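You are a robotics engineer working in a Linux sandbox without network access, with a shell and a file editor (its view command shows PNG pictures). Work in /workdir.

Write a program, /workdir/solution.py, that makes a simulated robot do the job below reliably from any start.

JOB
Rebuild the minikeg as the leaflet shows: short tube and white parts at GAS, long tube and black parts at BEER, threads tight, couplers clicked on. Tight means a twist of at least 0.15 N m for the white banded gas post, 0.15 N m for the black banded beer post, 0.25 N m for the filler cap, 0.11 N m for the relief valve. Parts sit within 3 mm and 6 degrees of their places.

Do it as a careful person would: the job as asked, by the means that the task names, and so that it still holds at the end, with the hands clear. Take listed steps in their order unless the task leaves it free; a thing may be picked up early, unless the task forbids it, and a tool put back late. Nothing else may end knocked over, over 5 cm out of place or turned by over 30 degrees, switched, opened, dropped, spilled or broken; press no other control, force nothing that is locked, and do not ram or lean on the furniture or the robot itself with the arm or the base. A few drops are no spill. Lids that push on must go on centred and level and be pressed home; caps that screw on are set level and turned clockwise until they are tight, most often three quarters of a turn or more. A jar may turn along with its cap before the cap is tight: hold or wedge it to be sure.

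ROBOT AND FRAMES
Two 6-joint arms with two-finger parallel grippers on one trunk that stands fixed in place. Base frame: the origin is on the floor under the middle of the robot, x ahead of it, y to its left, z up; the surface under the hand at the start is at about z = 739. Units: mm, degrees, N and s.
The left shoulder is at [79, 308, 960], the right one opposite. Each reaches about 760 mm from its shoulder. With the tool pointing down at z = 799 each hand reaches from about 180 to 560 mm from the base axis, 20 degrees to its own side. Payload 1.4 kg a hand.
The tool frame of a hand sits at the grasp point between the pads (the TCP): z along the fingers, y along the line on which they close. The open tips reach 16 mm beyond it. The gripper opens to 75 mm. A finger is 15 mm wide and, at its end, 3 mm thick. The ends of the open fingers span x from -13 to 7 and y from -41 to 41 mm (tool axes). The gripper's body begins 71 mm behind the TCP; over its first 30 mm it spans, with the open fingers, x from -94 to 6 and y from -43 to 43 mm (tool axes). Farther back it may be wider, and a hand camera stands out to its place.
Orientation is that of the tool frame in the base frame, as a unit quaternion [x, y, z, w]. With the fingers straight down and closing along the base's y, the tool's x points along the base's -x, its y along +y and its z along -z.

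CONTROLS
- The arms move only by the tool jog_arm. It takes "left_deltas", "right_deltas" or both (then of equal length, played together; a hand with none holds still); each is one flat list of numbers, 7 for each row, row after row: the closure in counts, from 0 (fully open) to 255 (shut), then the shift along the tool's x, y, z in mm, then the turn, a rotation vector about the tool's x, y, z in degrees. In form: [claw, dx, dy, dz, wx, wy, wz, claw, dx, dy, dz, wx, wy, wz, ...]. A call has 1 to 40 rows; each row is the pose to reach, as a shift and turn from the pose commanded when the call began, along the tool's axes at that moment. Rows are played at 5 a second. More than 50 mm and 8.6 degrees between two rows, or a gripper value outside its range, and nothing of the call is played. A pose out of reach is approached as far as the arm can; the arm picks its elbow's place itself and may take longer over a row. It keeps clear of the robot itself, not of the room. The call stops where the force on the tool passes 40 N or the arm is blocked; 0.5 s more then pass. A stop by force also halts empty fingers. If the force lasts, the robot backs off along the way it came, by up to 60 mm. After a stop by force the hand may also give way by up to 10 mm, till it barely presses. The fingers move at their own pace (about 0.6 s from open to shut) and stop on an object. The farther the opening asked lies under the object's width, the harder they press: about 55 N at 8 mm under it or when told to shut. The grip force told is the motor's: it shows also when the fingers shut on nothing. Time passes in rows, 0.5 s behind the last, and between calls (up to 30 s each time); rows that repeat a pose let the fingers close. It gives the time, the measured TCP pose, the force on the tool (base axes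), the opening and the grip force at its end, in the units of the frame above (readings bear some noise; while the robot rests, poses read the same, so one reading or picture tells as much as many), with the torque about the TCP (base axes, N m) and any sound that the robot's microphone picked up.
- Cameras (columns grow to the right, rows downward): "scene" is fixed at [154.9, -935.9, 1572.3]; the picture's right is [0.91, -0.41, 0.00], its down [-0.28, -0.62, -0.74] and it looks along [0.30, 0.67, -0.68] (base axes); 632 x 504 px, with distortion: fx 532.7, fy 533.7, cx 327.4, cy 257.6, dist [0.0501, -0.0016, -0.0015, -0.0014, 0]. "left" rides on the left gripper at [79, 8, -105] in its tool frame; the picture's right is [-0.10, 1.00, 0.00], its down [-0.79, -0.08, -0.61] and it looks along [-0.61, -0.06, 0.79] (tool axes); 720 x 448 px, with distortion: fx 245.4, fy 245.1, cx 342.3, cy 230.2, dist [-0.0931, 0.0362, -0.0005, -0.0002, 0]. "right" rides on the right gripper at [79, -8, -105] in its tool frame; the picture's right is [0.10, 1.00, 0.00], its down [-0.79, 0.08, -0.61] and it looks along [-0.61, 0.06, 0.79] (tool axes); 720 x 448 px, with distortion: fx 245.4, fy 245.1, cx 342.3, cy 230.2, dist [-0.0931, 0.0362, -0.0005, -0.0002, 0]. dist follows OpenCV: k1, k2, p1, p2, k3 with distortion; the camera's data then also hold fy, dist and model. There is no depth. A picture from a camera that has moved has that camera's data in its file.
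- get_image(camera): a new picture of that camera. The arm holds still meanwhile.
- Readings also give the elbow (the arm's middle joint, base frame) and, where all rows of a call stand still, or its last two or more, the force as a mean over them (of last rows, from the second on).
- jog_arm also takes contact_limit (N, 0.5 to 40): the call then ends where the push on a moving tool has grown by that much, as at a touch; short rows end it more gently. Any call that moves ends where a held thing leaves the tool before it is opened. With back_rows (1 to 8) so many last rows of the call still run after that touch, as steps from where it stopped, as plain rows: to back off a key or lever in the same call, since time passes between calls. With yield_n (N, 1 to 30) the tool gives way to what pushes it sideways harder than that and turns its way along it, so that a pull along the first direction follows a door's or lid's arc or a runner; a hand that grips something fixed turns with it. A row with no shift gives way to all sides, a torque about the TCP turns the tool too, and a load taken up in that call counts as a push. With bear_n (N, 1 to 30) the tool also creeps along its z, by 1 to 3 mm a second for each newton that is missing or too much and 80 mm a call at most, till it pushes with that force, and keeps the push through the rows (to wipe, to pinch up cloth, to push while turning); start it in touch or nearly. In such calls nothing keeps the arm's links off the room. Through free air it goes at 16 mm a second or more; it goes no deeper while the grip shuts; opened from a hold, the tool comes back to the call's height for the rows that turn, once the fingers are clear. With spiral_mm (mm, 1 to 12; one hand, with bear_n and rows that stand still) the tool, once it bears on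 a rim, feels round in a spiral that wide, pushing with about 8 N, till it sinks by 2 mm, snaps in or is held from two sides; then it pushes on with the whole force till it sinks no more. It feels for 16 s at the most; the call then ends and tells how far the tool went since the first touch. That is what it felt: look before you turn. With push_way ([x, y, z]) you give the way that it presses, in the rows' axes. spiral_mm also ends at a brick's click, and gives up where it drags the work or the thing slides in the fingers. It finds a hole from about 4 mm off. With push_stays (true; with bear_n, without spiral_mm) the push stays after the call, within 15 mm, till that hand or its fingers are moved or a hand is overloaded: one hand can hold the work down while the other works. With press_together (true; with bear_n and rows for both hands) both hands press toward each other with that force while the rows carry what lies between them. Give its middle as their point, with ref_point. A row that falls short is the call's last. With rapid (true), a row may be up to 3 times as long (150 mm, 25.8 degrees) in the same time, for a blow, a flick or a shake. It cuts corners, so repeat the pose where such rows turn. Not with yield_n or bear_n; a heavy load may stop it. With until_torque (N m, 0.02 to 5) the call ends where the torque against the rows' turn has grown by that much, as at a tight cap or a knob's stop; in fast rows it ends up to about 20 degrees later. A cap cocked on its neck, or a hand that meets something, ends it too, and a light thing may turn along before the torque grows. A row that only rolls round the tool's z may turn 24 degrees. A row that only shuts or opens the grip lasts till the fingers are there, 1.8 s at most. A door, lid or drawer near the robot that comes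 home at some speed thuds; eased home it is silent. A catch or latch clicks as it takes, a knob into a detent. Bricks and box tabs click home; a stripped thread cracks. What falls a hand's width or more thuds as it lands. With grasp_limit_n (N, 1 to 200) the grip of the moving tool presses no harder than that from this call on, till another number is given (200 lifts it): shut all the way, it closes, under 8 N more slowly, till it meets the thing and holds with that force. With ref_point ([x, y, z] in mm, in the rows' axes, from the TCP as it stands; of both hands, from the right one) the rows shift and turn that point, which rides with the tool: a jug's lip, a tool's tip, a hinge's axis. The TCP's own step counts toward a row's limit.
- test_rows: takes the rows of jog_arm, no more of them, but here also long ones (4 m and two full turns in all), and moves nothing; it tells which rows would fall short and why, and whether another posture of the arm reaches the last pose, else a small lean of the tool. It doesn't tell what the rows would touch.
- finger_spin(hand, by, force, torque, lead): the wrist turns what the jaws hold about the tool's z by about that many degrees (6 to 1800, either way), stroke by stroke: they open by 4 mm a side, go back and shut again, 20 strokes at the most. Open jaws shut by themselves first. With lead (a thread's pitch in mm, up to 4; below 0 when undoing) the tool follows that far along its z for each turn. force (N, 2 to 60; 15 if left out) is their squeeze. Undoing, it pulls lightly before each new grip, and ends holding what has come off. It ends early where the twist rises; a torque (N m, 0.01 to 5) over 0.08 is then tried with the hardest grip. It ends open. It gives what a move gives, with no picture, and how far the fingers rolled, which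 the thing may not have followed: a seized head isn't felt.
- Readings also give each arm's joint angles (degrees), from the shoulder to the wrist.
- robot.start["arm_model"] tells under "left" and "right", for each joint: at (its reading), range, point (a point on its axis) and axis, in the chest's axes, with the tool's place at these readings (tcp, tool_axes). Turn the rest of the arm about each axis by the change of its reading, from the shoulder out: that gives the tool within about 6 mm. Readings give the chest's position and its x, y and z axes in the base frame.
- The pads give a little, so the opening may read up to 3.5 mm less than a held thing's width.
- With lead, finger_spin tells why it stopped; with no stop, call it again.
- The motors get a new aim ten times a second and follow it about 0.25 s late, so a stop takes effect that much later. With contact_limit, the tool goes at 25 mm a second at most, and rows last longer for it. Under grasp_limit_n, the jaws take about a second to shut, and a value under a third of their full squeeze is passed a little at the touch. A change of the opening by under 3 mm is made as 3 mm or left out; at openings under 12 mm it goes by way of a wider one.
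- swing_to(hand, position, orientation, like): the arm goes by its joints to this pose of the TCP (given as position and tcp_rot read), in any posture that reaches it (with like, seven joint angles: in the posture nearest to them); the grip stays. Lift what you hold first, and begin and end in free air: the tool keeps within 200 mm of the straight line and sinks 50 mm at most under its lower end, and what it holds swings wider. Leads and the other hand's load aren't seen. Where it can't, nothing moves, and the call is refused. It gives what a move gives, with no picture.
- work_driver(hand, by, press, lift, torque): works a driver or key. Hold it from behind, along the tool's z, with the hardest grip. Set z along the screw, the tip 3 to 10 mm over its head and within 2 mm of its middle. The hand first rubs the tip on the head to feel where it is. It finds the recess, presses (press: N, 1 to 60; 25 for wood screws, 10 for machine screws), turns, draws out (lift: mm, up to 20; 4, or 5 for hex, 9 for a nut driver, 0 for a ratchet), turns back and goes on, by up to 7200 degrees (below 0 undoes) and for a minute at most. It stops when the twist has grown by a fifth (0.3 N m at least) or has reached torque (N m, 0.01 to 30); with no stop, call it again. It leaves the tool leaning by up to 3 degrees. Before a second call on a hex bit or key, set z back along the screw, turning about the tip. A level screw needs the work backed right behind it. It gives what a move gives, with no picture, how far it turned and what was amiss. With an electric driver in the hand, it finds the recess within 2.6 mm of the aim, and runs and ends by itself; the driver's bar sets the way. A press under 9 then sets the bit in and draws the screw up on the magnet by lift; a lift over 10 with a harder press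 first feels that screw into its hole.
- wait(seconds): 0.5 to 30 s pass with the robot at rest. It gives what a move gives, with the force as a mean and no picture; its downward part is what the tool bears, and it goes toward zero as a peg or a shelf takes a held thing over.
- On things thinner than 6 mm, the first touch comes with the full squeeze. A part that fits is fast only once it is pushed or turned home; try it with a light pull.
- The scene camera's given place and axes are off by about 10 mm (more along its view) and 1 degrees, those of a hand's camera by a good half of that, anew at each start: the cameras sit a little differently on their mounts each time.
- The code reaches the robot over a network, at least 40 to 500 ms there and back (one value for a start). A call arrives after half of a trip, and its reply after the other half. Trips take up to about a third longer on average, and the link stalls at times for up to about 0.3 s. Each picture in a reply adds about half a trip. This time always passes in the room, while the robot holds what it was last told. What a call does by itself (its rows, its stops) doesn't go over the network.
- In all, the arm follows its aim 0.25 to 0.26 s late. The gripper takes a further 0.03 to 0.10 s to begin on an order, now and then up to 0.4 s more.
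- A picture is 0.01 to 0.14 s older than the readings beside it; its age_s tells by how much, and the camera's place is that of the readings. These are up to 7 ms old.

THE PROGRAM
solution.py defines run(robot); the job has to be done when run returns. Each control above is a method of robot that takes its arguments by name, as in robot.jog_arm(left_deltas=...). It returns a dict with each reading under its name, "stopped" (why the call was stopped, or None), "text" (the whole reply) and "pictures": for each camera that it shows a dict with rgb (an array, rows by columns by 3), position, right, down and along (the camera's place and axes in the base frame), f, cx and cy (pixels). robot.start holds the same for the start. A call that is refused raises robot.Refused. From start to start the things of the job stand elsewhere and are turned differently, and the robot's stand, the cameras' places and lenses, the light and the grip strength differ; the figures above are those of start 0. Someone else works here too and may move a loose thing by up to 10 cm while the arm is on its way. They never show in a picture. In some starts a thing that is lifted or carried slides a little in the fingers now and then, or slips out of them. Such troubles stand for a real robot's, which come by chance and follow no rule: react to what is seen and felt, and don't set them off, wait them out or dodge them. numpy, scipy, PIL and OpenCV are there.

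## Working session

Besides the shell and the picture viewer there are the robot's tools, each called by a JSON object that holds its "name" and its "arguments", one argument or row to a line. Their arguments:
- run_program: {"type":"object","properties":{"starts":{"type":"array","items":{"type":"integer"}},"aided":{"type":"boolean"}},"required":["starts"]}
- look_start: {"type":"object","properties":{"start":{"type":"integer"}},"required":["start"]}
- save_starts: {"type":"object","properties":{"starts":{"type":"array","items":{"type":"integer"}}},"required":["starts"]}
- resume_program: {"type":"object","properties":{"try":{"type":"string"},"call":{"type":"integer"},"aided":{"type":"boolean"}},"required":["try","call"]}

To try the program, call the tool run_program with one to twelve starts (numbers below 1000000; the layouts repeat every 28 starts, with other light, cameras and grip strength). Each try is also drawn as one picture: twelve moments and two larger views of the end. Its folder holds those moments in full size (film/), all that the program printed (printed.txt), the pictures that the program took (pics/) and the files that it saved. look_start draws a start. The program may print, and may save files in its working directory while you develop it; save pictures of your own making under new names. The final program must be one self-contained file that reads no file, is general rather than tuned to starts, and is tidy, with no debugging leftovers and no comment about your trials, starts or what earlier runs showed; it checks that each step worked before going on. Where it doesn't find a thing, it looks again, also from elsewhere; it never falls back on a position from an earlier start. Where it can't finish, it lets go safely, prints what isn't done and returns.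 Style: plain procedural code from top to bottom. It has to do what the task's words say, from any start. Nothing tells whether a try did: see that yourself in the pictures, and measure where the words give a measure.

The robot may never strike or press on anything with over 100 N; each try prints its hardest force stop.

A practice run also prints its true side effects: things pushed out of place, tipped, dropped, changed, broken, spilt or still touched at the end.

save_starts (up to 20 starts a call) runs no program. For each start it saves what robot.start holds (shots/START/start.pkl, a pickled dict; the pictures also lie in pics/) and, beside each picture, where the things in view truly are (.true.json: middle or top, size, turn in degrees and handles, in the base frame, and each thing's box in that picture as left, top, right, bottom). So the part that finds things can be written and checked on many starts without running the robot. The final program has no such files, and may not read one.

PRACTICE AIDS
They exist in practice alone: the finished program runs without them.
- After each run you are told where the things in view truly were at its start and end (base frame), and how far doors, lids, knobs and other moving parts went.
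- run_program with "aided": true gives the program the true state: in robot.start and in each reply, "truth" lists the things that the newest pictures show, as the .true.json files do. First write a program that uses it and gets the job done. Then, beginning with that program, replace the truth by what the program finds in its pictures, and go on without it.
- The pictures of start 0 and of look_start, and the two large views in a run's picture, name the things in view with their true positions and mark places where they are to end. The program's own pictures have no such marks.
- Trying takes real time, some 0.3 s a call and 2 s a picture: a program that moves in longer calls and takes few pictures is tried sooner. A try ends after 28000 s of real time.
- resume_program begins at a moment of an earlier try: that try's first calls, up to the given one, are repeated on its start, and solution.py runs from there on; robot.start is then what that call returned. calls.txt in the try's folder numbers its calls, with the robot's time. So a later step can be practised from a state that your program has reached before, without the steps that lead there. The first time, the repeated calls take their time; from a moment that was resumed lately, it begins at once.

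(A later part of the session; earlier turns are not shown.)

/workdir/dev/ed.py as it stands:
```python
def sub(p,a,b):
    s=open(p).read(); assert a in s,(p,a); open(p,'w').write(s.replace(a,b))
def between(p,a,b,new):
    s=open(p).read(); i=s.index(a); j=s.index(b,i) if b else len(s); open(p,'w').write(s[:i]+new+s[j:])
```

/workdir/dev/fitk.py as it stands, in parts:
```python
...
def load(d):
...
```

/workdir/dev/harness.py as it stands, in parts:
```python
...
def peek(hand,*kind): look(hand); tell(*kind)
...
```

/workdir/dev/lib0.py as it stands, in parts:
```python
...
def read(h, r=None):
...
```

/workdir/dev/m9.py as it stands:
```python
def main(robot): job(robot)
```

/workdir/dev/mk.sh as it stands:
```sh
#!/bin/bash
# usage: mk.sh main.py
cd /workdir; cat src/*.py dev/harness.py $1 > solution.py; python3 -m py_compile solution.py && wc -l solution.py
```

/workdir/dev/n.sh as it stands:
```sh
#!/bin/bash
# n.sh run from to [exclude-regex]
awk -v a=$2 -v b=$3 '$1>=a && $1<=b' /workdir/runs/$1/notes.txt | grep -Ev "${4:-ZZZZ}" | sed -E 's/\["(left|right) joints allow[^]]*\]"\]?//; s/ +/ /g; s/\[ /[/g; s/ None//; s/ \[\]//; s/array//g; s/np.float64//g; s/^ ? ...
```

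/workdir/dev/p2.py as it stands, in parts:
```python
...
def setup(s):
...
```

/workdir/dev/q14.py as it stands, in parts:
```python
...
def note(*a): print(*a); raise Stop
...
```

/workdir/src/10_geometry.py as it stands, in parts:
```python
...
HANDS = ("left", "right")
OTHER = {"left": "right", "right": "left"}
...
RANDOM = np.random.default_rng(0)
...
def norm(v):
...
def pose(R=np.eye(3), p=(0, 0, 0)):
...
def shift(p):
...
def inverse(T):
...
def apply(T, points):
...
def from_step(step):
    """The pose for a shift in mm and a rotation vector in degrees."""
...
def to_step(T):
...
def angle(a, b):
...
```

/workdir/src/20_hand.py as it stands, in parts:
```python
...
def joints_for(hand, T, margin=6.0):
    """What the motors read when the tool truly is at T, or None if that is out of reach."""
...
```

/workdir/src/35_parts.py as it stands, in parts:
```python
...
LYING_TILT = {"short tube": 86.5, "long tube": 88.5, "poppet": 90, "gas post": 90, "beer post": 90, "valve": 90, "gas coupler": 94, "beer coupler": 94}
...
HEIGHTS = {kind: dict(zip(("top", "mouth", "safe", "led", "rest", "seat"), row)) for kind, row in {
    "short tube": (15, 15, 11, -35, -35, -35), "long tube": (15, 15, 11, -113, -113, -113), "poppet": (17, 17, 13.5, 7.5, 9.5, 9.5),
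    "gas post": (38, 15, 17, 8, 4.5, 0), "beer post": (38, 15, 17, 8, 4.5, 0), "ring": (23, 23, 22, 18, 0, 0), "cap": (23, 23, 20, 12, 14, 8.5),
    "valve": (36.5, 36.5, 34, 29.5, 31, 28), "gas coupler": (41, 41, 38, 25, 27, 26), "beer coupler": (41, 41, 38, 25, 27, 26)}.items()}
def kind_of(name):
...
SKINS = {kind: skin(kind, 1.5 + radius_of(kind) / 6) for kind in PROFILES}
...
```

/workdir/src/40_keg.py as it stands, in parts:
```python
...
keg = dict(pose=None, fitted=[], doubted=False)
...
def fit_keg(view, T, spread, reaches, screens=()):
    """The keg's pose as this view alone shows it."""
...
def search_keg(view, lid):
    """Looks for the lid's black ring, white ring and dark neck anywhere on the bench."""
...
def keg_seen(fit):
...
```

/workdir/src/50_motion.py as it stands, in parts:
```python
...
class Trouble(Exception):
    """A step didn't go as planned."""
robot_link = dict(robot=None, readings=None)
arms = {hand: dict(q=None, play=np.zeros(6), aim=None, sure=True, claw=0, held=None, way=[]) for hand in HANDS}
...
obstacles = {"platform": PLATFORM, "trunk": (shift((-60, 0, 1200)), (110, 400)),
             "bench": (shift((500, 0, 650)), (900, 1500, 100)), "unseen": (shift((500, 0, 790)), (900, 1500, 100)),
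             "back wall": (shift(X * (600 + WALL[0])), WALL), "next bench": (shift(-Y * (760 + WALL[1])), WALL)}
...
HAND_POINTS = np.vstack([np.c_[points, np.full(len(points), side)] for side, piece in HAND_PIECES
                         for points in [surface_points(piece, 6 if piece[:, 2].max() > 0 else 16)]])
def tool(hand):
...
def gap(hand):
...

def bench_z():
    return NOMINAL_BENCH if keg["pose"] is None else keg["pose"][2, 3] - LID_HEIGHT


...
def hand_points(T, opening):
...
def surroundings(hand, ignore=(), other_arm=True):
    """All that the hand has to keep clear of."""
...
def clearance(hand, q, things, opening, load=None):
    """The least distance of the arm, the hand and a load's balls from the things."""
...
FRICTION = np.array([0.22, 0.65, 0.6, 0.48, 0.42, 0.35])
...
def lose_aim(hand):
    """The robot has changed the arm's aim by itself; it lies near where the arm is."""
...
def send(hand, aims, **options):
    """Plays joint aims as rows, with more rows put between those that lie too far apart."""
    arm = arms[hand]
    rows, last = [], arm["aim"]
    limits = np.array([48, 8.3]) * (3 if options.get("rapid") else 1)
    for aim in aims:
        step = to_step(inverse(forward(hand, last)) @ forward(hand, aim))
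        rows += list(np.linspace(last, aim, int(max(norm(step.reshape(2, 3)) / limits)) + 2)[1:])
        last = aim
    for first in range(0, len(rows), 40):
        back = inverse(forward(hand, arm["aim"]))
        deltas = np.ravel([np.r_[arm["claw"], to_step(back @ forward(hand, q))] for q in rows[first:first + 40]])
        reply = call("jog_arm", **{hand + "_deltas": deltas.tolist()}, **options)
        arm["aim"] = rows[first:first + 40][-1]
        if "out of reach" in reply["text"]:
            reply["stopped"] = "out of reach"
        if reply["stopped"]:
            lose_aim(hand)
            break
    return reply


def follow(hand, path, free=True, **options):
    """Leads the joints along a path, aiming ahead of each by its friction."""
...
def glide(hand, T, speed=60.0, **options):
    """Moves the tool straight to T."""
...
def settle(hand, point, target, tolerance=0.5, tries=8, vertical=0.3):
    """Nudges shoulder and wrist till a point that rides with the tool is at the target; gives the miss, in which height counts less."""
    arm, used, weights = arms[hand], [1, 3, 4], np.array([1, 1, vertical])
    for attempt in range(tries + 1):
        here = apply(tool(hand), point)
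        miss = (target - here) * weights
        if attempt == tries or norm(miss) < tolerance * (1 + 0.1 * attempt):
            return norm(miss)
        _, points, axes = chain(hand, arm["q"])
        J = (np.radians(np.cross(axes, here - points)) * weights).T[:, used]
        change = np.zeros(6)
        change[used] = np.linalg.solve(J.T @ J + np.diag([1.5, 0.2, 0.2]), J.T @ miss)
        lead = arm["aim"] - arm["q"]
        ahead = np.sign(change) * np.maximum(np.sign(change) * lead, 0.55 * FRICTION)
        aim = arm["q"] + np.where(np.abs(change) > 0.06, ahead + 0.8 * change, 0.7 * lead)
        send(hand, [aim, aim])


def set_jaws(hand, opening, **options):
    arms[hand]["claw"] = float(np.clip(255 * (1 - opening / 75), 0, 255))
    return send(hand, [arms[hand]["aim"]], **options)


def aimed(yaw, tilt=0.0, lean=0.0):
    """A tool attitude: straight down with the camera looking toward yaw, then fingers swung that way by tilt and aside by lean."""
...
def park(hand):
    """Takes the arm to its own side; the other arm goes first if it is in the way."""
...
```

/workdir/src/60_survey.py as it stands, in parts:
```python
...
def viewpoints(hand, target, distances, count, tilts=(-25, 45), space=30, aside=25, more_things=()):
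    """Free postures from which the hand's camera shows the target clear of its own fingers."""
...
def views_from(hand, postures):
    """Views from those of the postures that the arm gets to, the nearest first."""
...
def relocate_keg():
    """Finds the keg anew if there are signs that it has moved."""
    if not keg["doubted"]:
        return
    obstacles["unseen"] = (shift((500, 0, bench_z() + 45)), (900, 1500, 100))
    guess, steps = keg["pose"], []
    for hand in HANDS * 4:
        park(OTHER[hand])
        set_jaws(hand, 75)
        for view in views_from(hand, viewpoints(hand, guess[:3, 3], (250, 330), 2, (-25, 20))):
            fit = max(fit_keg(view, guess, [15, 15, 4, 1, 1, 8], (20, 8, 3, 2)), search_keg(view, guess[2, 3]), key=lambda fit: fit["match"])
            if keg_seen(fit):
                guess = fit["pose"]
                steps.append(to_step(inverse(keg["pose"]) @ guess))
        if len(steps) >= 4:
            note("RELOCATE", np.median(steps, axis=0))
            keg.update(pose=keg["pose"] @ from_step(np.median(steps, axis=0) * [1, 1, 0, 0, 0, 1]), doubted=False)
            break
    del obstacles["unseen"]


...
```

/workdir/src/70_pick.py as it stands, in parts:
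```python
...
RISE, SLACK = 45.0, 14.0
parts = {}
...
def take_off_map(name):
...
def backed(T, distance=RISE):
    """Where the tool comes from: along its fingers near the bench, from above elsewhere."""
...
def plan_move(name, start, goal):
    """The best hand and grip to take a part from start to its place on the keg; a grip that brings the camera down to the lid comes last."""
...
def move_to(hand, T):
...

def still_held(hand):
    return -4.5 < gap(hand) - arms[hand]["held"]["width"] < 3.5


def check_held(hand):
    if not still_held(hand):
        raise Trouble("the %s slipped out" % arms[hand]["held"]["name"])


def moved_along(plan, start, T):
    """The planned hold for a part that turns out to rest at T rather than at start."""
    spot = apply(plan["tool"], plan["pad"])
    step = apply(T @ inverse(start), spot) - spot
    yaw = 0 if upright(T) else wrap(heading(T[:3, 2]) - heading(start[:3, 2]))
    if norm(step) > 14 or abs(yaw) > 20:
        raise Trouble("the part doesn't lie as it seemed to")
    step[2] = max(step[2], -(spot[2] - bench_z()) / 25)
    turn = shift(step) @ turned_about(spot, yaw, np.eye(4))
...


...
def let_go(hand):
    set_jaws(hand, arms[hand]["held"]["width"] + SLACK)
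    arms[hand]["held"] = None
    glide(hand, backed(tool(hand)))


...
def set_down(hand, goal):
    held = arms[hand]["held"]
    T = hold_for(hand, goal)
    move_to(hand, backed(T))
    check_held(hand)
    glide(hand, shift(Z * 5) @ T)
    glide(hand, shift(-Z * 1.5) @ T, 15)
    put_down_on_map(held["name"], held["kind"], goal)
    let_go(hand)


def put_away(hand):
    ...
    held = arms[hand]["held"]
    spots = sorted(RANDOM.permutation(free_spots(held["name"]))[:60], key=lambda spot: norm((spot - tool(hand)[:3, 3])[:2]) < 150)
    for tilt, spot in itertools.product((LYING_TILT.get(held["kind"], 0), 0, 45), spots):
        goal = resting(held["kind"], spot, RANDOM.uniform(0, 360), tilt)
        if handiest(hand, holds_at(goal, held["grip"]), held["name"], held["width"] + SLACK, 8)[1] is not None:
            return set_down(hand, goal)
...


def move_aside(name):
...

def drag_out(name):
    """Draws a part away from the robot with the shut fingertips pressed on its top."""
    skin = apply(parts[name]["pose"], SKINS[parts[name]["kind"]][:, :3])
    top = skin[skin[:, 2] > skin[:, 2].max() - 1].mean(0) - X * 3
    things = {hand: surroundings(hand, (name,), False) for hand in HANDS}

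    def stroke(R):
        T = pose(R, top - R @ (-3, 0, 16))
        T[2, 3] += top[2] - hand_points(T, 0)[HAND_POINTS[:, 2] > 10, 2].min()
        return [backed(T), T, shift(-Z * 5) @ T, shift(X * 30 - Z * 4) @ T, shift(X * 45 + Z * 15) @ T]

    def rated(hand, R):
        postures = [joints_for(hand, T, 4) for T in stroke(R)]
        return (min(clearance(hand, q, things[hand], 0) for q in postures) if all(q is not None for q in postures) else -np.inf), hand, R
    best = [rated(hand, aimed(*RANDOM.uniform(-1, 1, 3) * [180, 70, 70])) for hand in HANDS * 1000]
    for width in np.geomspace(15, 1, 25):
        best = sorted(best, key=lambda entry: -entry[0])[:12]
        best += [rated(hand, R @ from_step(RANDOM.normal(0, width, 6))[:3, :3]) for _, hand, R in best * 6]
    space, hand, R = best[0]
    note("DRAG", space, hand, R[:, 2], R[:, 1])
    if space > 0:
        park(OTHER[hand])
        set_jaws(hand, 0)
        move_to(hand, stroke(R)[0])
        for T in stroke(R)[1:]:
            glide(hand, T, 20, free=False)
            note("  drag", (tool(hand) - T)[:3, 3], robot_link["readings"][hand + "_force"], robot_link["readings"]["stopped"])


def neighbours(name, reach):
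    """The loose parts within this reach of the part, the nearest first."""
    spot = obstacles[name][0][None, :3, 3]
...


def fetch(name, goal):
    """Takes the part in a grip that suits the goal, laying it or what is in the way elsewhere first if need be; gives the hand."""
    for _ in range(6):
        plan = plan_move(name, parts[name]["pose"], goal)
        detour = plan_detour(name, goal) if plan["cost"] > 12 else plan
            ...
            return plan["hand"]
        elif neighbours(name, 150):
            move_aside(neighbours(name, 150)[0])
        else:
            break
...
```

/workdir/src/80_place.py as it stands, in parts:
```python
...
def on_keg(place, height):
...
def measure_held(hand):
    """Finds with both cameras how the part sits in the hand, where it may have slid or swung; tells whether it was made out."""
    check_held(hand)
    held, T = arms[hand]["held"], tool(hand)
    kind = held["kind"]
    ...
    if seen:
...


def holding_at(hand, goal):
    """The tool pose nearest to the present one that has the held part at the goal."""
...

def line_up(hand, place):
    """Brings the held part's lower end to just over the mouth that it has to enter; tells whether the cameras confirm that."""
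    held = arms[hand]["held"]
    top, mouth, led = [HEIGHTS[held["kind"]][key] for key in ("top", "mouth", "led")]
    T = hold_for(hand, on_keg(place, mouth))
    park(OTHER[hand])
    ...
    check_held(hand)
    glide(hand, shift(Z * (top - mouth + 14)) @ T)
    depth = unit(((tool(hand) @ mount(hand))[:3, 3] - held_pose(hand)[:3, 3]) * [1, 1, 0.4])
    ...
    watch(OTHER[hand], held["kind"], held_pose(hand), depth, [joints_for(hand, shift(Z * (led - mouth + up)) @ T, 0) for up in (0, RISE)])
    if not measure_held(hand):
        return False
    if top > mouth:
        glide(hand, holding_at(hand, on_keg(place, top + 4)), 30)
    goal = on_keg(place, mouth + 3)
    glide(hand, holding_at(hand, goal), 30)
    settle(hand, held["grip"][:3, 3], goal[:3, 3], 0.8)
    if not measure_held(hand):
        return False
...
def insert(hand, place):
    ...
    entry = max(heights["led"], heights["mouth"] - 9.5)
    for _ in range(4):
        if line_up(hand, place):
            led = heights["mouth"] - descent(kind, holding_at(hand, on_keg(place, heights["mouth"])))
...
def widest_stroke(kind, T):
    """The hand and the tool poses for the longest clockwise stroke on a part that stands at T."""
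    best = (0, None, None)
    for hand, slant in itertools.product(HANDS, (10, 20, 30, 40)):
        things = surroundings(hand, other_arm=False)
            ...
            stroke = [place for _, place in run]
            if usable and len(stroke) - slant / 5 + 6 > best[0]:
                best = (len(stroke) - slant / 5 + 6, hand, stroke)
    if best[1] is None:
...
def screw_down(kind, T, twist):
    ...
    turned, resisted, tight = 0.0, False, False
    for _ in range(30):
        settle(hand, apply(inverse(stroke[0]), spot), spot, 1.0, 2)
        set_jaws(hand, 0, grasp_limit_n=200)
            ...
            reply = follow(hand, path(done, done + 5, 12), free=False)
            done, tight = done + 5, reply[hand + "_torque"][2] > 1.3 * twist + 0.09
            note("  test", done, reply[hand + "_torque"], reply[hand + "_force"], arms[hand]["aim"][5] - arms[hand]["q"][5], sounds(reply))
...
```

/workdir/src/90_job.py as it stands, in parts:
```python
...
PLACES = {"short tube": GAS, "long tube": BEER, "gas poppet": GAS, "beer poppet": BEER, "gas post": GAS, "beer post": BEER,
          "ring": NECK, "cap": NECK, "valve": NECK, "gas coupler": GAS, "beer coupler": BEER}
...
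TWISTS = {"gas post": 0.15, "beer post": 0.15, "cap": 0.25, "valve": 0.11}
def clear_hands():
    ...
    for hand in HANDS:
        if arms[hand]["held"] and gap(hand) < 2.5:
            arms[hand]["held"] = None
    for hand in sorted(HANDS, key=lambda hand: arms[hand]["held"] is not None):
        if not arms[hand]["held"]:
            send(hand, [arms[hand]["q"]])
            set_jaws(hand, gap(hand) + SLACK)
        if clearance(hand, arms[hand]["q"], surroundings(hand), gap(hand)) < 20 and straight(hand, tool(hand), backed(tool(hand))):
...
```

```bash
cd /workdir; cp -r src tmp/src_bak6; python3 - <<'E'
exec(open('/workdir/dev/ed.py').read())
p='src/50_motion.py'
sub(p,'''    """Nudges shoulder and wrist till a point that rides with the tool is at the target; gives the miss, in which height counts less."""''',
'''    """Nudges shoulder and wrist till a point of the tool is at the target or is held up; gives the miss, in which height counts less."""''')
sub(p,'''        miss = (target - here) * weights
        if attempt == tries or norm(miss) < tolerance * (1 + 0.1 * attempt):''','''        miss, lead = (target - here) * weights, arm["aim"] - arm["q"]
        if attempt == tries or norm(miss) < tolerance * (1 + 0.1 * attempt) or np.any(np.abs(lead) > 3.2 * FRICTION):''')
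sub(p,'''        lead = arm["aim"] - arm["q"]
        ahead =''','''        ahead =''')
sub(p,'''def set_jaws(hand, opening, **options):''','''def relax(hand):
    """Takes away the push of an arm that is held up."""
    if np.any(np.abs(arms[hand]["aim"] - arms[hand]["q"]) > 2.5 * FRICTION):
        send(hand, [arms[hand]["q"]] * 2)


def set_jaws(hand, opening, **options):''')
sub(p,'''        if reply["stopped"]:
            lose_aim(hand)
            break
    return reply
''','''        if reply["stopped"]:
            lose_aim(hand)
            break
    if arm["held"] and not fits_jaws(hand, arm["held"]["width"]):
        raise Trouble("the %s slipped out" % arm["held"]["name"])
    return reply
''')
sub(p,'''def bench_z():''','''def fits_jaws(hand, width):
    return -4.5 < gap(hand) - width < 3.5


def bench_z():''')
p='src/70_pick.py'
between(p,'def still_held(hand):','def moved_along','')
sub(p,'''    if not still_held(hand):
        let_go(hand)
        raise Trouble("the fingers missed the %s" % name)
    glide(hand, backed(held["tool"]), 50)
    check_held(hand)
''','''    if not fits_jaws(hand, held["width"]):
        let_go(hand)
        raise Trouble("the fingers missed the %s" % name)
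    glide(hand, backed(held["tool"]), 50)
''')
sub(p,'''    set_jaws(hand, arms[hand]["held"]["width"] + SLACK)
    arms[hand]["held"] = None
''','''    width, arms[hand]["held"] = max(arms[hand]["held"]["width"], gap(hand)), None
    relax(hand)
    set_jaws(hand, width + SLACK)
''')
sub(p,'''    move_to(hand, backed(T))
    check_held(hand)
    glide(hand, shift(Z * 5) @ T)
    glide(hand, shift(-Z * 1.5) @ T, 15)
''','''    move_to(hand, backed(T))
    glide(hand, shift(Z * 6) @ T, 40)
    if (tool(hand) - T)[2, 3] < 9:
        glide(hand, shift(-Z * 1.5) @ T, 15, free=False)
''')
between(p,'def drag_out(name):','def neighbours','''def drag_out(name):
    """Rolls a part away from the robot with the shut fingertips pressed on its top."""
    skin = apply(parts[name]["pose"], SKINS[parts[name]["kind"]][:, :3])
    top = skin[skin[:, 2] > skin[:, 2].max() - 1].mean(0)
    things = {hand: surroundings(hand, (name,), False) for hand in HANDS}

    def stroke(hand, R, ahead=-3):
        T = pose(R, top + X * ahead - R @ (-3, 0, 16))
        T[2, 3] += top[2] - hand_points(T, 0)[HAND_POINTS[:, 2] > 10, 2].min()
        poses = [backed(T), T, shift(-Z * 5) @ T, shift(X * 30 - Z * 4) @ T, shift(X * 45 + Z * 15) @ T]
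        postures = [joints_for(hand, place, 4) for place in poses]
        space = min(clearance(hand, q, things[hand], 0) for q in postures) if all(q is not None for q in postures) else -np.inf
        return dict(space=space, hand=hand, R=R, poses=poses)
    ways = [stroke(hand, aimed(*RANDOM.uniform(-1, 1, 3) * [180, 70, 70])) for hand in HANDS * 1000]
    for width in np.geomspace(15, 1, 25):
        ways = sorted(ways, key=lambda way: -way["space"])[:12]
        ways += [stroke(way["hand"], way["R"] @ from_step(RANDOM.normal(0, width, 6))[:3, :3]) for way in ways * 6]
    hand = ways[0]["hand"]
    ways = [stroke(hand, ways[0]["R"], ahead) for ahead in range(-4, 4)]
    note("DRAG", [round(way["space"], 1) for way in ways], hand, top)
    for way in [way for way in ways if way["space"] > 0][:1]:
        park(OTHER[hand])
        set_jaws(hand, 0)
        move_to(hand, way["poses"][0])
        for T in way["poses"][1:]:
            glide(hand, T, 20, free=False)
            note("  drag", (tool(hand) - T)[:3, 3], robot_link["readings"][hand + "_force"], robot_link["readings"]["stopped"])
            peek(hand)


''')
sub(p,'''    for _ in range(6):
        plan = plan_move(name''','''    in_the_way = neighbours(name, 150)
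    for _ in range(6):
        plan = plan_move(name''')
sub(p,'''        elif neighbours(name, 150):
            move_aside(neighbours(name, 150)[0])
''','''        elif in_the_way:
            move_aside(in_the_way.pop(0))
''')
p='src/80_place.py'
sub(p,'''    check_held(hand)
    held, T =''','''    held, T =''')
sub(p,'''    check_held(hand)
    glide(hand, shift(Z * (top''','''    glide(hand, shift(Z * (top''')
sub(p,'''                check_held(hand)
''','')
sub(p,'''    if top > mouth:
        glide(hand, holding_at(hand, on_keg(place, top + 4)), 30)
    goal = on_keg(place, mouth + 3)
    glide(hand, holding_at(hand, goal), 30)
    settle(hand, held["grip"][:3, 3], goal[:3, 3], 0.8)
''','''    for height in sorted({top, mouth}, reverse=True):
        goal = on_keg(place, height + 3)
        glide(hand, holding_at(hand, goal), 30)
        settle(hand, held["grip"][:3, 3], goal[:3, 3], 0.8)
''')
sub(p,'''    for _ in range(4):
        if line_up(hand, place):''','''    for attempt in range(5):
        relocate_keg()
        if line_up(hand, place, attempt < 1):''')
sub(p,'def line_up(hand, place):','def line_up(hand, place, wary):')
sub(p,'''tells whether the cameras confirm that."""''','''tells whether the cameras confirm that.

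    When wary, it gives up at any sign that the keg has moved.
    """''')
sub(p,'''    if not measure_held(hand):
        return False
    for height''','''    if not measure_held(hand) or wary and keg["doubted"]:
        return False
    for height''')
sub(p,'(10, 20, 30, 40)','(10, 20, 30, 40, 50, 60)')
sub(p,'''if usable and len(stroke) - slant / 5 + 6 > best[0]:
                best = (len(stroke) - slant / 5 + 6, hand, stroke)''','''worth = len(stroke) - slant / 5 - 12 / len(stroke)
            if usable and worth > best[0]:
                best = (worth, hand, stroke)''')
sub(p,'best = (0, None, None)','best = (-np.inf, None, None)')
sub(p,'''    for _ in range(30):
        settle''','''    for _ in range(8 + 1500 // max(span, 15)):
        settle''')
p='src/60_survey.py'
sub(p,'''    for hand in HANDS * 4:
        park(OTHER[hand])
        set_jaws''','''    for hand in [hand for hand in HANDS if not arms[hand]["held"]] * 4:
        park(OTHER[hand])
        set_jaws''')
p='src/90_job.py'
sub(p,'''        if arms[hand]["held"] and gap(hand) < 2.5:
            arms[hand]["held"] = None
''','''        arms[hand]["held"] = dict(arms[hand]["held"], width=gap(hand)) if arms[hand]["held"] and gap(hand) > 2.5 else None
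        relax(hand)
''')
sub(p,'''            send(hand, [arms[hand]["q"]])
''','')
E
grep -n "check_held\|still_held" src/*.py
cat > dev/ws.py <<'E'
__name__='x'; exec(open('/workdir/dev/p2.py').read())
seen=set()
for s in sorted(int(d) for d in os.listdir('shots')):
    try: setup(s)
    except Exception as e: continue
    key=tuple(np.round(keg['pose'][:2,3]/6))
    if key in seen: continue
    seen.add(key)
    for n in list(parts): take_off_map(n)
    o=[]
    for name,place in PLACES.items():
        k=kind_of(name)
        if k in TWISTS or 'coupler' in k:
            try: h,st=widest_stroke(k,on_keg(place,HEIGHTS[k]['rest'])); o.append((len(st),'%s%d/%.0f'%(h[0],len(st),angle(st[0][:3,2],-Z))))
            except Trouble: o.append((0,'FAIL'))
        keg['fitted'].append((k,place,HEIGHTS[k]['seat']))
    if min(o)[0]<9: print(s,keg['pose'][:2,3],*[x[1] for x in o],flush=True)
print(len(seen))
E
python3 dev/ws.py
```

```text
1 [434. -54.] r15/10 r8/20 r12/10 r10/20 r12/10 r9/30
15 [468. -76.] r10/20 r15/10 r8/20 r9/30 r9/30 r10/10
17 [465.  16.] l14/10 r11/20 l8/30 l9/40 l10/20 r10/30
21 [476. -34.] r13/10 r9/40 l10/40 l8/30 r11/30 r8/40
66 [530.  -9.] l7/50 l9/30 r9/40 r8/40 l7/60 l9/40
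32
```

```bash
cd /workdir; python3 - <<'E'
exec(open('/workdir/dev/ed.py').read())
p='src/60_survey.py'
between(p,'def relocate_keg():','def sight_worth','''def relocate_keg():
    """Finds the keg anew with the free hands if there are signs that it has moved."""
    guess, steps = keg["pose"], []
    for hand in [hand for hand in HANDS if keg["doubted"] and not arms[hand]["held"]] * 4:
        park(OTHER[hand])
        set_jaws(hand, 75)
        obstacles["unseen"] = (shift((500, 0, bench_z() + 45)), (900, 1500, 100))
        views = views_from(hand, viewpoints(hand, guess[:3, 3], (250, 330), 2, (-25, 20)))
        del obstacles["unseen"]
        for view in views:
            fit = max(fit_keg(view, guess, [15, 15, 4, 1, 1, 8], (20, 8, 3, 2)), search_keg(view, guess[2, 3]), key=lambda fit: fit["match"])
            if keg_seen(fit):
                guess = fit["pose"]
                steps.append(to_step(inverse(keg["pose"]) @ guess))
        if len(steps) >= 4:
            note("RELOCATE", np.median(steps, axis=0))
            keg.update(pose=keg["pose"] @ from_step(np.median(steps, axis=0) * [1, 1, 0, 0, 0, 1]), doubted=False)
            return


''')
E
dev/n.sh 048_start23 94 190 "anchor|held fit|versus" | head -24; dev/n.sh 048_start23 722 800 "anchor|held fit|versus" | head -24; python3 dev/vf.py 048_start23 70 729
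```

```text
95 inspect short tube 15/-36.3 -20/19.3
95 CHECKPOINT in short tube
95 CHECKPOINT short tube
95 PLAN long tube (None, np.int64(0), inf) (None, np.int64(0), inf)
95 TROUBLE no way to take the long tube
114 LID long tube 6 -141.98
148 box [150. 210. 1.] 0.60
148 box [25. 70. 9.] 0.61
148 box [30. 60. 18.] 0.57
148 survey 16 [[662. -120. 758.]]
148 box [150. 210. 1.] 0.60
148 box [25. 70. 9.] 0.61
148 box [30. 60. 18.] 0.57
148 survey 16 [[662. -120. 758.]]
148 PLAN long tube (None, np.int64(0), inf) ('left', ([55., 0., -2., -1., 0., -0.]), (5.9))
152 pick fit long tube 72.68 [2.34 -0.47 0.05 0.13 -0.15 0. ]
155 pick fit long tube 90.18 [0.47 0.46 -0.36 -0.01 -0.11 0. ]
158 pick miss 0.69
159 at grasp [-0.75 0.32 -0.11 0.1 0.29 0.17] width 12.40
165 PLAN long tube ('right', ([-48, 0]), (5.9)) ('right', ([-48, 0]), (5.9))
169 pick fit long tube 29.70 [-1.16 1.41 -0. -0. -0. -0.19]
172 pick fit long tube 32.51 [-0.54 0.45 -0.32 -0. 0.08 -0.01]
174 pick miss 0.83
175 at grasp [2.43 0.43 -0.64 0.18 0.72 0.02] width 6.00
722 inspect valve 179/26.3 177/26.3
722 CHECKPOINT valve
722 PLAN gas coupler ('left', ([50]), (7.2)) ('left', ([50]), (7.2))
726 pick fit gas coupler 11.17 [12.84 1.43 -0.82 0.12 -0.22 -0. ]
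729 pick fit gas coupler -2.01 [1.14 -0.53 -2.18 -0.03 -0.25 0. ]
729 TROUBLE the gas coupler isn't where it was
743 LID gas coupler 4 -40.09
777 box [150. 210. 1.] 0.69
777 box [25. 70. 9.] 0.62
777 box [30. 60. 18.] 0.57
777 survey 16 []
777 PLAN gas coupler ('left', ([70]), (14.5)) ('left', ([105., -5., 1., -0., 1., 1.]), (13.1))
781 pick fit gas coupler 41.85 [2.93 1.21 3.82 -0. 0.08 0.1 ]
784 pick fit gas coupler 36.24 [-0.95 1.11 2.45 0. -0.16 -0.09]
785 pick miss 0.79
786 at grasp [-0.31 -0.58 -1.18 0.02 -0.06 0.08] width 25.60
799 lower 31 tip [0.5 -1.11 32.24] axis [-0.78 2.35] F [0.0, -1.1, 1.8] w 25.60
729 [([425.0, 266.0, 754.0], 126.0, 94)] [417.87 261.   773.88] -2.0122242145414546
```

View /workdir/tmp/a.png

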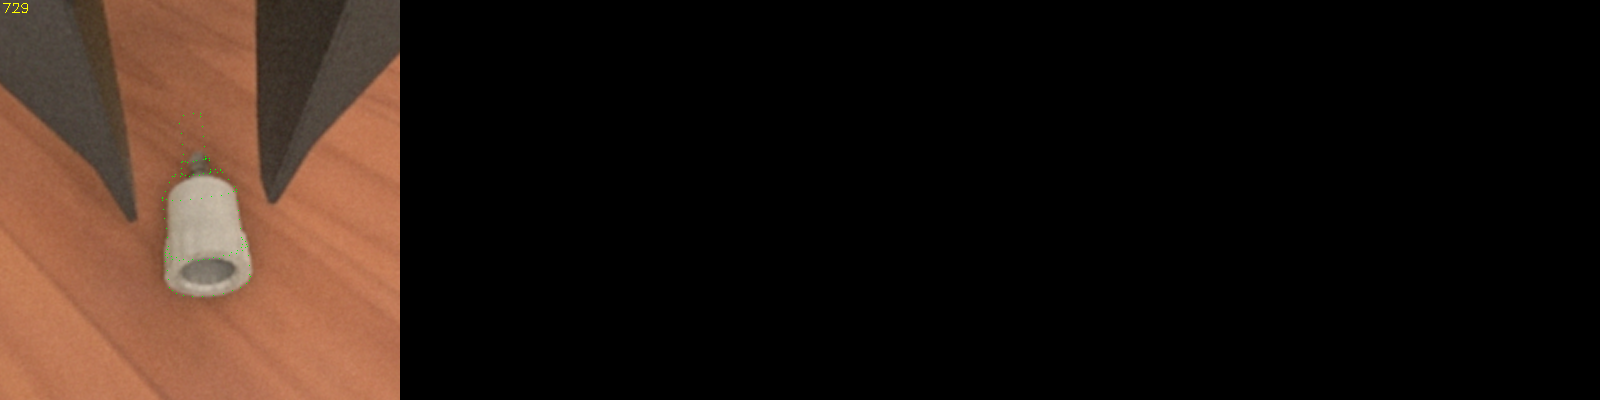

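```bash
cd /workdir; grep -E "PLAN|TROUBLE|pick fit gas coupler" runs/048_start23/notes.txt | sed -E 's/ +/ /g; s/array|np.float64|np.int64//g' | cut -c1-140;  python3 - <<'E'
import pickle
L=pickle.load(open('/workdir/runs/048_start23/log.pkl','rb'))
last=None
for c in L['calls']:
    r=c['r']
    for t in r.get('truth') or []:
        if t['name']=='gas coupler' and c['n']<730 and (t['centre'])!=last: last=(t['centre']); print(c['n'],last,t['tilt'],t['yaw'],r.get('right_gripper_width'),r.get('left_gripper_width'),r.get('heard'))
E
```

```text
 62 81.0 PLAN short tube ('right', ([30]), (5.7)) ('right', ([30]), (5.7))
 95 156.6 PLAN long tube (None, (0), inf) (None, (0), inf)
 95 156.6 TROUBLE no way to take the long tube
 148 254.3 PLAN long tube (None, (0), inf) ('left', ([55., 0., -2., -1., 0., -0.]), (5.9))
 165 311.9 PLAN long tube ('right', ([-48, 0]), (5.9)) ('right', ([-48, 0]), (5.9))
 195 359.5 PLAN gas poppet ('right', ([15]), (4.7)) ('right', ([15]), (4.7))
 230 412.8 PLAN beer poppet ('right', ([30]), (5.7)) ('right', ([30]), (5.7))
 258 457.9 PLAN gas post (None, (0), inf) (None, (0), inf)
 262 467.6 pick fit gas coupler 52.35 [-0.07 -0.03 0.74 -0. -0.46 0.81]
 265 471.8 pick fit gas coupler 74.16 [-2.39 -0.42 3.68 -0. 0.05 -0.11]
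 278 494.3 PLAN gas post (None, (0), inf) ('right', ([133., -2., 2., 0., -1., 1.]), (9.2))
 293 521.1 PLAN gas post ('right', ([-62, 12]), (9.2)) ('right', ([-62, 12]), (9.2))
 372 661.9 PLAN beer post ('right', ([-55, -12]), (9.1)) ('right', ([-55, -12]), (9.1))
 471 830.6 PLAN ring ('right', ([0]), (8.1)) ('right', ([0]), (8.1))
 501 880.5 PLAN cap ('right', ([15]), (4.6)) ('right', ([15]), (4.6))
 615 1066.5 PLAN valve (None, (0), inf) ('right', ([81., 5., -2., -2., -2., 3.]), (7.1))
 630 1094.5 PLAN valve ('right', ([-48, 0]), (7.1)) ('right', ([-48, 0]), (7.1))
 722 1272.8 PLAN gas coupler ('left', ([50]), (7.2)) ('left', ([50]), (7.2))
 726 1280.0 pick fit gas coupler 11.17 [12.84 1.43 -0.82 0.12 -0.22 -0. ]
 729 1283.8 pick fit gas coupler -2.01 [ 1.14 -0.53 -2.18 -0.03 -0.25 0. ]
 729 1283.8 TROUBLE the gas coupler isn't where it was
 777 1358.7 PLAN gas coupler ('left', ([70]), (14.5)) ('left', ([105., -5., 1., -0., 1., 1.]), (13.1))
 781 1380.0 pick fit gas coupler 41.85 [ 2.93 1.21 3.82 -0. 0.08 0.1 ]
 784 1383.8 pick fit gas coupler 36.24 [-0.95 1.11 2.45 0. -0.16 -0.09]
 821 1442.4 PLAN beer coupler ('right', ([-48, 0]), (6.3)) ('right', ([-48, 0]), (6.3))
1 [623.0, -291.0, 754.0] 94 -57.0 None None None
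273 [608.0, -297.0, 787.0] 95 -23.0 25.6 75.0 None
274 [390.0, 224.0, 801.0] 47 -159.0 25.6 75.0 None
275 [412.0, 253.0, 776.0] 47 -159.0 25.6 75.0 None
276 [413.0, 254.0, 772.0] 46 -158.0 25.6 75.0 None
277 [425.0, 266.0, 754.0] 94 126.0 40.4 75.0 None
```

```bash
cd /workdir; python3 - <<'E'
exec(open('/workdir/dev/ed.py').read())
p='src/70_pick.py'
sub(p,'''    for tilt, spot in itertools.product((LYING_TILT.get(held["kind"], 0), 0, 45), spots):''','''    lying = LYING_TILT.get(held["kind"], 0)
    for (tilt, bound), spot in itertools.product(((lying, 8), (0, 8), (lying, 16), (0, 16), (50, 16)), spots):''')
sub(p,'''held["width"] + SLACK, 8)[1]''','''held["width"] + SLACK, bound)[1]''')
sub('src/80_place.py','1.3 * twist + 0.09','1.4 * twist + 0.11')
E
dev/mk.sh dev/m9.py
```

```text
2463 solution.py
```

{"name": "run_program", "arguments": {
  "starts": [10,66,204,205,207,208,209,210],
  "aided": true
}}

```text
start 10: the program ran to its end; ended at 2186 s after 974 calls; force stops 0; side effects: none; picture: runs/049_start10/film.png
truly, at the start (base frame, mm): minikeg middle [414.0, -147.0, 817.0], turned 162.0 degrees; short gas tube middle [563.0, 1.0, 767.0], turned -124.0 degrees; poppet valve middle [393.0, -1.0, 755.0], turned -98.0 degrees; long beer tube middle [445.0, 134.0, 812.0], turned -97.0 degrees; poppet valve middle [159.0, -70.0, 755.0], turned -22.0 degrees; sealing ring middle [184.0, -393.0, 745.0], turned -26.0 degrees; white banded gas post middle [245.0, 54.0, 754.0], turned 0.0 degrees; gas coupler middle [349.0, -378.0, 755.0], turned -20.0 degrees; black banded beer post middle [153.0, -130.0, 754.0], turned 115.0 degrees; beer coupler middle [441.0, -433.0, 755.0], turned -164.0 degrees; filler cap middle [249.0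, -196.0, 755.0], turned 117.0 degrees; relief valve middle [310.0, 115.0, 752.0], turned -124.0 degrees; parts block middle [355.0, 102.0, 750.0], turned -96.0 degrees; tube rack middle [442.0, 102.0, 759.0], turned -97.0 degrees; leaflet middle [627.0, -483.0, 874.0], turned -96.0 degrees
truly, at the end (base frame, mm): minikeg middle [414.0, -147.0, 817.0], turned 162.0 degrees; sealing ring middle [403.0, -182.0, 875.0], turned -80.0 degrees; white banded gas post middle [468.0, -136.0, 892.0], turned -134.0 degrees; gas coupler middle [468.0, -136.0, 926.0], turned -114.0 degrees; black banded beer post middle [377.0, -106.0, 892.0], turned 86.0 degrees; beer coupler middle [377.0, -106.0, 926.0], turned 144.0 degrees; filler cap middle [403.0, -181.0, 893.0], turned -27.0 degrees; relief valve middle [403.0, -181.0, 914.0], turned -148.0 degrees
Setback: no way to take the beer post
Setback: no way to take the beer post
The keg is rebuilt.
cpu 834 real 3462 calls 974 MB 446

start 66: the program ran to its end; ended at 1888 s after 902 calls; force stops 0; side effects: none; picture: runs/049_start66/film.png
truly, at the start (base frame, mm): minikeg middle [530.0, -9.0, 824.0], turned 162.0 degrees; short gas tube middle [679.0, 139.0, 774.0], turned -124.0 degrees; poppet valve middle [509.0, 137.0, 761.0], turned -98.0 degrees; long beer tube middle [561.0, 272.0, 819.0], turned -96.0 degrees; poppet valve middle [275.0, 68.0, 761.0], turned -22.0 degrees; sealing ring middle [300.0, -255.0, 752.0], turned -26.0 degrees; white banded gas post middle [361.0, 193.0, 760.0], turned 0.0 degrees; gas coupler middle [465.0, -240.0, 761.0], turned -20.0 degrees; black banded beer post middle [269.0, 8.0, 760.0], turned 115.0 degrees; beer coupler middle [557.0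, -295.0, 761.0], turned -164.0 degrees; filler cap middle [365.0, -58.0, 762.0], turned 117.0 degrees; relief valve middle [426.0, 253.0, 758.0], turned -124.0 degrees; parts block middle [471.0, 241.0, 757.0], turned -96.0 degrees; tube rack middle [557.0, 241.0, 766.0], turned -96.0 degrees
truly, at the end (base frame, mm): minikeg middle [547.0, 8.0, 824.0], turned 143.0 degrees; sealing ring middle [525.0, -21.0, 882.0], turned -86.0 degrees; white banded gas post middle [603.0, 1.0, 899.0], turned 129.0 degrees; gas coupler middle [603.0, 1.0, 934.0], turned -166.0 degrees; black banded beer post middle [526.0, 59.0, 899.0], turned 68.0 degrees; beer coupler middle [557.0, -295.0, 761.0], turned -164.0 degrees; filler cap middle [526.0, -21.0, 900.0], turned 97.0 degrees; relief valve middle [526.0, -21.0, 921.0], turned 162.0 degrees; parts block middle [471.0, 241.0, 757.0], turned -96.0 degrees
Setback: the gas coupler slipped out
Setback: the gas coupler doesn't click
Setback: the gas coupler doesn't click
Setback: the gas coupler doesn't click
Giving up: the gas coupler doesn't click
Not done: gas coupler, beer coupler
cpu 268 real 2774 calls 902 MB 394

start 204: the program ran to its end; ended at 1470 s after 793 calls; force stops 0; side effects: none; picture: runs/049_start204/film.png
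truly, at the start (base frame, mm): minikeg middle [388.0, -68.0, 813.0], turned -90.0 degrees; short gas tube middle [504.0, 126.0, 763.0], turned -141.0 degrees; poppet valve middle [411.0, 168.0, 750.0], turned -67.0 degrees; long beer tube middle [468.0, 285.0, 808.0], turned -85.0 degrees; poppet valve middle [463.0, 63.0, 750.0], turned 142.0 degrees; sealing ring middle [222.0, -229.0, 741.0], turned 130.0 degrees; white banded gas post middle [200.0, 62.0, 750.0], turned -29.0 degrees; gas coupler middle [478.0, -232.0, 751.0], turned -24.0 degrees; black banded beer post middle [320.0, 346.0, 750.0], turned 81.0 degrees; beer coupler middle [331.0, -453.0, 751.0], turned -55.0 degrees; filler cap middle [327.0, -301.0, 751.0], turned -42.0 degrees; relief valve middle [518.0, 62.0, 747.0], turned 154.0 degrees; parts block middle [365.0, 223.0, 746.0], turned -95.0 degrees; tube rack middle [471.0, 253.0, 755.0], turned -85.0 degrees; leaflet middle [622.0, -394.0, 870.0], turned -96.0 degrees
truly, at the end (base frame, mm): minikeg middle [389.0, -68.0, 813.0], turned -91.0 degrees; sealing ring middle [425.0, -69.0, 871.0], turned -8.0 degrees; white banded gas post middle [361.0, -20.0, 888.0], turned 174.0 degrees; gas coupler middle [361.0, -20.0, 922.0], turned 138.0 degrees; black banded beer post middle [360.0, -116.0, 888.0], turned -144.0 degrees; beer coupler middle [360.0, -116.0, 922.0], turned -79.0 degrees; filler cap middle [425.0, -68.0, 889.0], turned -50.0 degrees; relief valve middle [425.0, -68.0, 910.0], turned -20.0 degrees; parts block middle [365.0, 223.0, 746.0], turned -95.0 degrees; tube rack middle [471.0, 253.0, 755.0], turned -85.0 degrees
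Setback: the fingers don't get to the valve
The keg is rebuilt.
cpu 294 real 2545 calls 793 MB 381

start 205: the program ran to its end; ended at 1403 s after 723 calls; force stops 0; side effects: none; picture: runs/049_start205/film.png
truly, at the start (base frame, mm): minikeg middle [388.0, -60.0, 814.0], turned 84.0 degrees; short gas tube middle [687.0, 81.0, 764.0], turned -46.0 degrees; poppet valve middle [462.0, 276.0, 751.0], turned -155.0 degrees; long beer tube middle [539.0, 216.0, 809.0], turned -103.0 degrees; poppet valve middle [621.0, 119.0, 751.0], turned 127.0 degrees; sealing ring middle [320.0, -245.0, 742.0], turned 64.0 degrees; white banded gas post middle [287.0, 87.0, 750.0], turned -31.0 degrees; gas coupler middle [584.0, -111.0, 751.0], turned 148.0 degrees; black banded beer post middle [282.0, 251.0, 750.0], turned -20.0 degrees; beer coupler middle [534.0, -298.0, 751.0], turned 160.0 degrees; filler cap middle [578.0, -203.0, 752.0], turned 59.0 degrees; relief valve middle [598.0, 66.0, 748.0], turned 46.0 degrees; parts block middle [434.0, 184.0, 747.0], turned -88.0 degrees; tube rack middle [531.0, 185.0, 756.0], turned -103.0 degrees
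truly, at the end (base frame, mm): minikeg middle [387.0, -59.0, 814.0], turned 84.0 degrees; sealing ring middle [352.0, -56.0, 872.0], turned 31.0 degrees; white banded gas post middle [410.0, -110.0, 889.0], turned 23.0 degrees; gas coupler middle [410.0, -110.0, 923.0], turned -82.0 degrees; black banded beer post middle [420.0, -15.0, 889.0], turned -61.0 degrees; beer coupler middle [420.0, -15.0, 922.0], turned 154.0 degrees; filler cap middle [352.0, -55.0, 890.0], turned 82.0 degrees; relief valve middle [352.0, -55.0, 911.0], turned 108.0 degrees
The keg is rebuilt.
cpu 288 real 2488 calls 723 MB 361

start 207: the program ran to its end; ended at 1707 s after 854 calls; force stops 0; side effects: none; picture: runs/049_start207/film.png
truly, at the start (base frame, mm): minikeg middle [412.0, -186.0, 808.0], turned -22.0 degrees; short gas tube middle [685.0, -44.0, 758.0], turned -4.0 degrees; poppet valve middle [622.0, -134.0, 746.0], turned 40.0 degrees; long beer tube middle [731.0, 71.0, 803.0], turned -79.0 degrees; poppet valve middle [677.0, -74.0, 746.0], turned -8.0 degrees; sealing ring middle [516.0, -587.0, 736.0], turned 122.0 degrees; white banded gas post middle [479.0, -28.0, 745.0], turned 78.0 degrees; gas coupler middle [555.0, -255.0, 746.0], turned 100.0 degrees; black banded beer post middle [390.0, 118.0, 745.0], turned -149.0 degrees; beer coupler middle [444.0, -439.0, 746.0], turned 111.0 degrees; filler cap middle [530.0, -460.0, 746.0], turned 138.0 degrees; relief valve middle [568.0, 122.0, 743.0], turned -38.0 degrees; parts block middle [517.0, 87.0, 741.0], turned -97.0 degrees
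truly, at the end (base frame, mm): minikeg middle [412.0, -185.0, 808.0], turned -22.0 degrees; sealing ring middle [424.0, -152.0, 866.0], turned -151.0 degrees; white banded gas post middle [357.0, -193.0, 883.0], turned -28.0 degrees; gas coupler middle [357.0, -193.0, 917.0], turned -98.0 degrees; black banded beer post middle [446.0, -229.0, 883.0], turned -101.0 degrees; beer coupler middle [446.0, -229.0, 917.0], turned -98.0 degrees; filler cap middle [425.0, -152.0, 884.0], turned 8.0 degrees; relief valve middle [425.0, -152.0, 905.0], turned -158.0 degrees
Setback: the valve doesn't go into its place
The keg is rebuilt.
cpu 272 real 2858 calls 854 MB 361

start 208: the program ran to its end; ended at 2173 s after 1066 calls; force stops 0; side effects: none; picture: runs/049_start208/film.png
truly, at the start (base frame, mm): minikeg middle [397.0, -38.0, 807.0], turned 170.0 degrees; short gas tube middle [438.0, 77.0, 757.0], turned 150.0 degrees; poppet valve middle [592.0, 61.0, 744.0], turned -133.0 degrees; long beer tube middle [716.0, 241.0, 802.0], turned -114.0 degrees; poppet valve middle [380.0, 99.0, 744.0], turned -112.0 degrees; sealing ring middle [346.0, -360.0, 735.0], turned 51.0 degrees; white banded gas post middle [591.0, -32.0, 744.0], turned -20.0 degrees; gas coupler middle [496.0, -262.0, 745.0], turned -40.0 degrees; black banded beer post middle [398.0, 241.0, 744.0], turned -58.0 degrees; beer coupler middle [457.0, -392.0, 745.0], turned 70.0 degrees; filler cap middle [366.0, -248.0, 745.0], turned -149.0 degrees; relief valve middle [458.0, 366.0, 741.0], turned 54.0 degrees; parts block middle [487.0, 221.0, 740.0], turned -96.0 degrees
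truly, at the end (base frame, mm): minikeg middle [397.0, -37.0, 807.0], turned 170.0 degrees; poppet valve middle [449.0, -18.0, 883.0], turned -145.0 degrees; poppet valve middle [355.0, -1.0, 883.0], turned -28.0 degrees; sealing ring middle [390.0, -74.0, 865.0], turned 172.0 degrees; white banded gas post middle [449.0, -18.0, 882.0], turned 165.0 degrees; gas coupler middle [496.0, -262.0, 745.0], turned -40.0 degrees; black banded beer post middle [354.0, -2.0, 882.0], turned 85.0 degrees; beer coupler middle [457.0, -392.0, 745.0], turned 70.0 degrees; filler cap middle [399.0, -207.0, 758.0], turned -109.0 degrees; relief valve middle [458.0, 366.0, 741.0], turned 54.0 degrees; parts block middle [487.0, 221.0, 740.0], turned -96.0 degrees
Setback: the part doesn't lie as it seemed to
Setback: the cap slipped out
Setback: the cap isn't to be seen
Setback: the cap isn't to be seen
Setback: the cap isn't to be seen
Setback: the cap isn't to be seen
Setback: the cap isn't to be seen
Giving up: the cap isn't to be seen
Not done: cap, valve, gas coupler, beer coupler
cpu 581 real 2853 calls 1066 MB 452

start 209: the program ran to its end; ended at 147 s after 67 calls; force stops 0; side effects: none; picture: runs/049_start209/film.png
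truly, at the start (base frame, mm): minikeg middle [477.0, -109.0, 820.0], turned -85.0 degrees; short gas tube middle [736.0, 50.0, 770.0], turned -79.0 degrees; poppet valve middle [314.0, 46.0, 757.0], turned -120.0 degrees; long beer tube middle [583.0, 99.0, 815.0], turned -92.0 degrees; sealing ring middle [563.0, -247.0, 748.0], turned 179.0 degrees; white banded gas post middle [390.0, 180.0, 756.0], turned 172.0 degrees; gas coupler middle [650.0, -388.0, 757.0], turned -15.0 degrees; black banded beer post middle [303.0, -77.0, 756.0], turned -64.0 degrees; beer coupler middle [496.0, -491.0, 757.0], turned -176.0 degrees; filler cap middle [670.0, -520.0, 758.0], turned 81.0 degrees; relief valve middle [395.0, 27.0, 754.0], turned 143.0 degrees; parts block middle [479.0, 119.0, 753.0], turned -82.0 degrees
truly, at the end (base frame, mm): minikeg middle [477.0, -109.0, 820.0], turned -85.0 degrees; short gas tube middle [736.0, 50.0, 770.0], turned -79.0 degrees; poppet valve middle [314.0, 46.0, 757.0], turned -120.0 degrees; long beer tube middle [583.0, 99.0, 815.0], turned -92.0 degrees; sealing ring middle [563.0, -247.0, 748.0], turned 179.0 degrees; white banded gas post middle [390.0, 180.0, 756.0], turned 172.0 degrees; gas coupler middle [650.0, -388.0, 757.0], turned -15.0 degrees; black banded beer post middle [303.0, -77.0, 756.0], turned -64.0 degrees; beer coupler middle [496.0, -491.0, 757.0], turned -176.0 degrees; filler cap middle [670.0, -520.0, 758.0], turned 81.0 degrees; relief valve middle [395.0, 27.0, 754.0], turned 143.0 degrees
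Giving up: axis 1 is out of bounds for array of dimension 1
Not done: short tube, long tube, gas poppet, beer poppet, gas post, beer post, ring, cap, valve, gas coupler, beer coupler
cpu 58 real 263 calls 67 MB 316

start 210: the program ran to its end; ended at 1296 s after 696 calls; force stops 0; side effects: none; picture: runs/049_start210/film.png
truly, at the start (base frame, mm): minikeg middle [409.0, 25.0, 810.0], turned -93.0 degrees; short gas tube middle [629.0, -11.0, 760.0], turned 65.0 degrees; poppet valve middle [609.0, 64.0, 748.0], turned -148.0 degrees; long beer tube middle [529.0, 232.0, 805.0], turned -69.0 degrees; poppet valve middle [252.0, 310.0, 748.0], turned -95.0 degrees; sealing ring middle [459.0, -145.0, 738.0], turned 153.0 degrees; white banded gas post middle [225.0, 81.0, 747.0], turned -115.0 degrees; gas coupler middle [559.0, -162.0, 748.0], turned 180.0 degrees; black banded beer post middle [327.0, 199.0, 747.0], turned 131.0 degrees; beer coupler middle [499.0, -272.0, 748.0], turned 143.0 degrees; filler cap middle [298.0, -241.0, 748.0], turned -59.0 degrees; relief valve middle [558.0, 2.0, 745.0], turned 23.0 degrees; parts block middle [416.0, 214.0, 743.0], turned -94.0 degrees; tube rack middle [541.0, 203.0, 752.0], turned -69.0 degrees
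truly, at the end (base frame, mm): minikeg middle [409.0, 25.0, 810.0], turned -93.0 degrees; sealing ring middle [444.0, 22.0, 868.0], turned 164.0 degrees; white banded gas post middle [384.0, 74.0, 885.0], turned -180.0 degrees; gas coupler middle [384.0, 74.0, 919.0], turned 165.0 degrees; black banded beer post middle [379.0, -21.0, 885.0], turned -7.0 degrees; beer coupler middle [379.0, -21.0, 919.0], turned -70.0 degrees; filler cap middle [445.0, 23.0, 886.0], turned -33.0 degrees; relief valve middle [445.0, 23.0, 908.0], turned 51.0 degrees; parts block middle [416.0, 214.0, 743.0], turned -94.0 degrees
The keg is rebuilt.
cpu 282 real 2150 calls 696 MB 369
```

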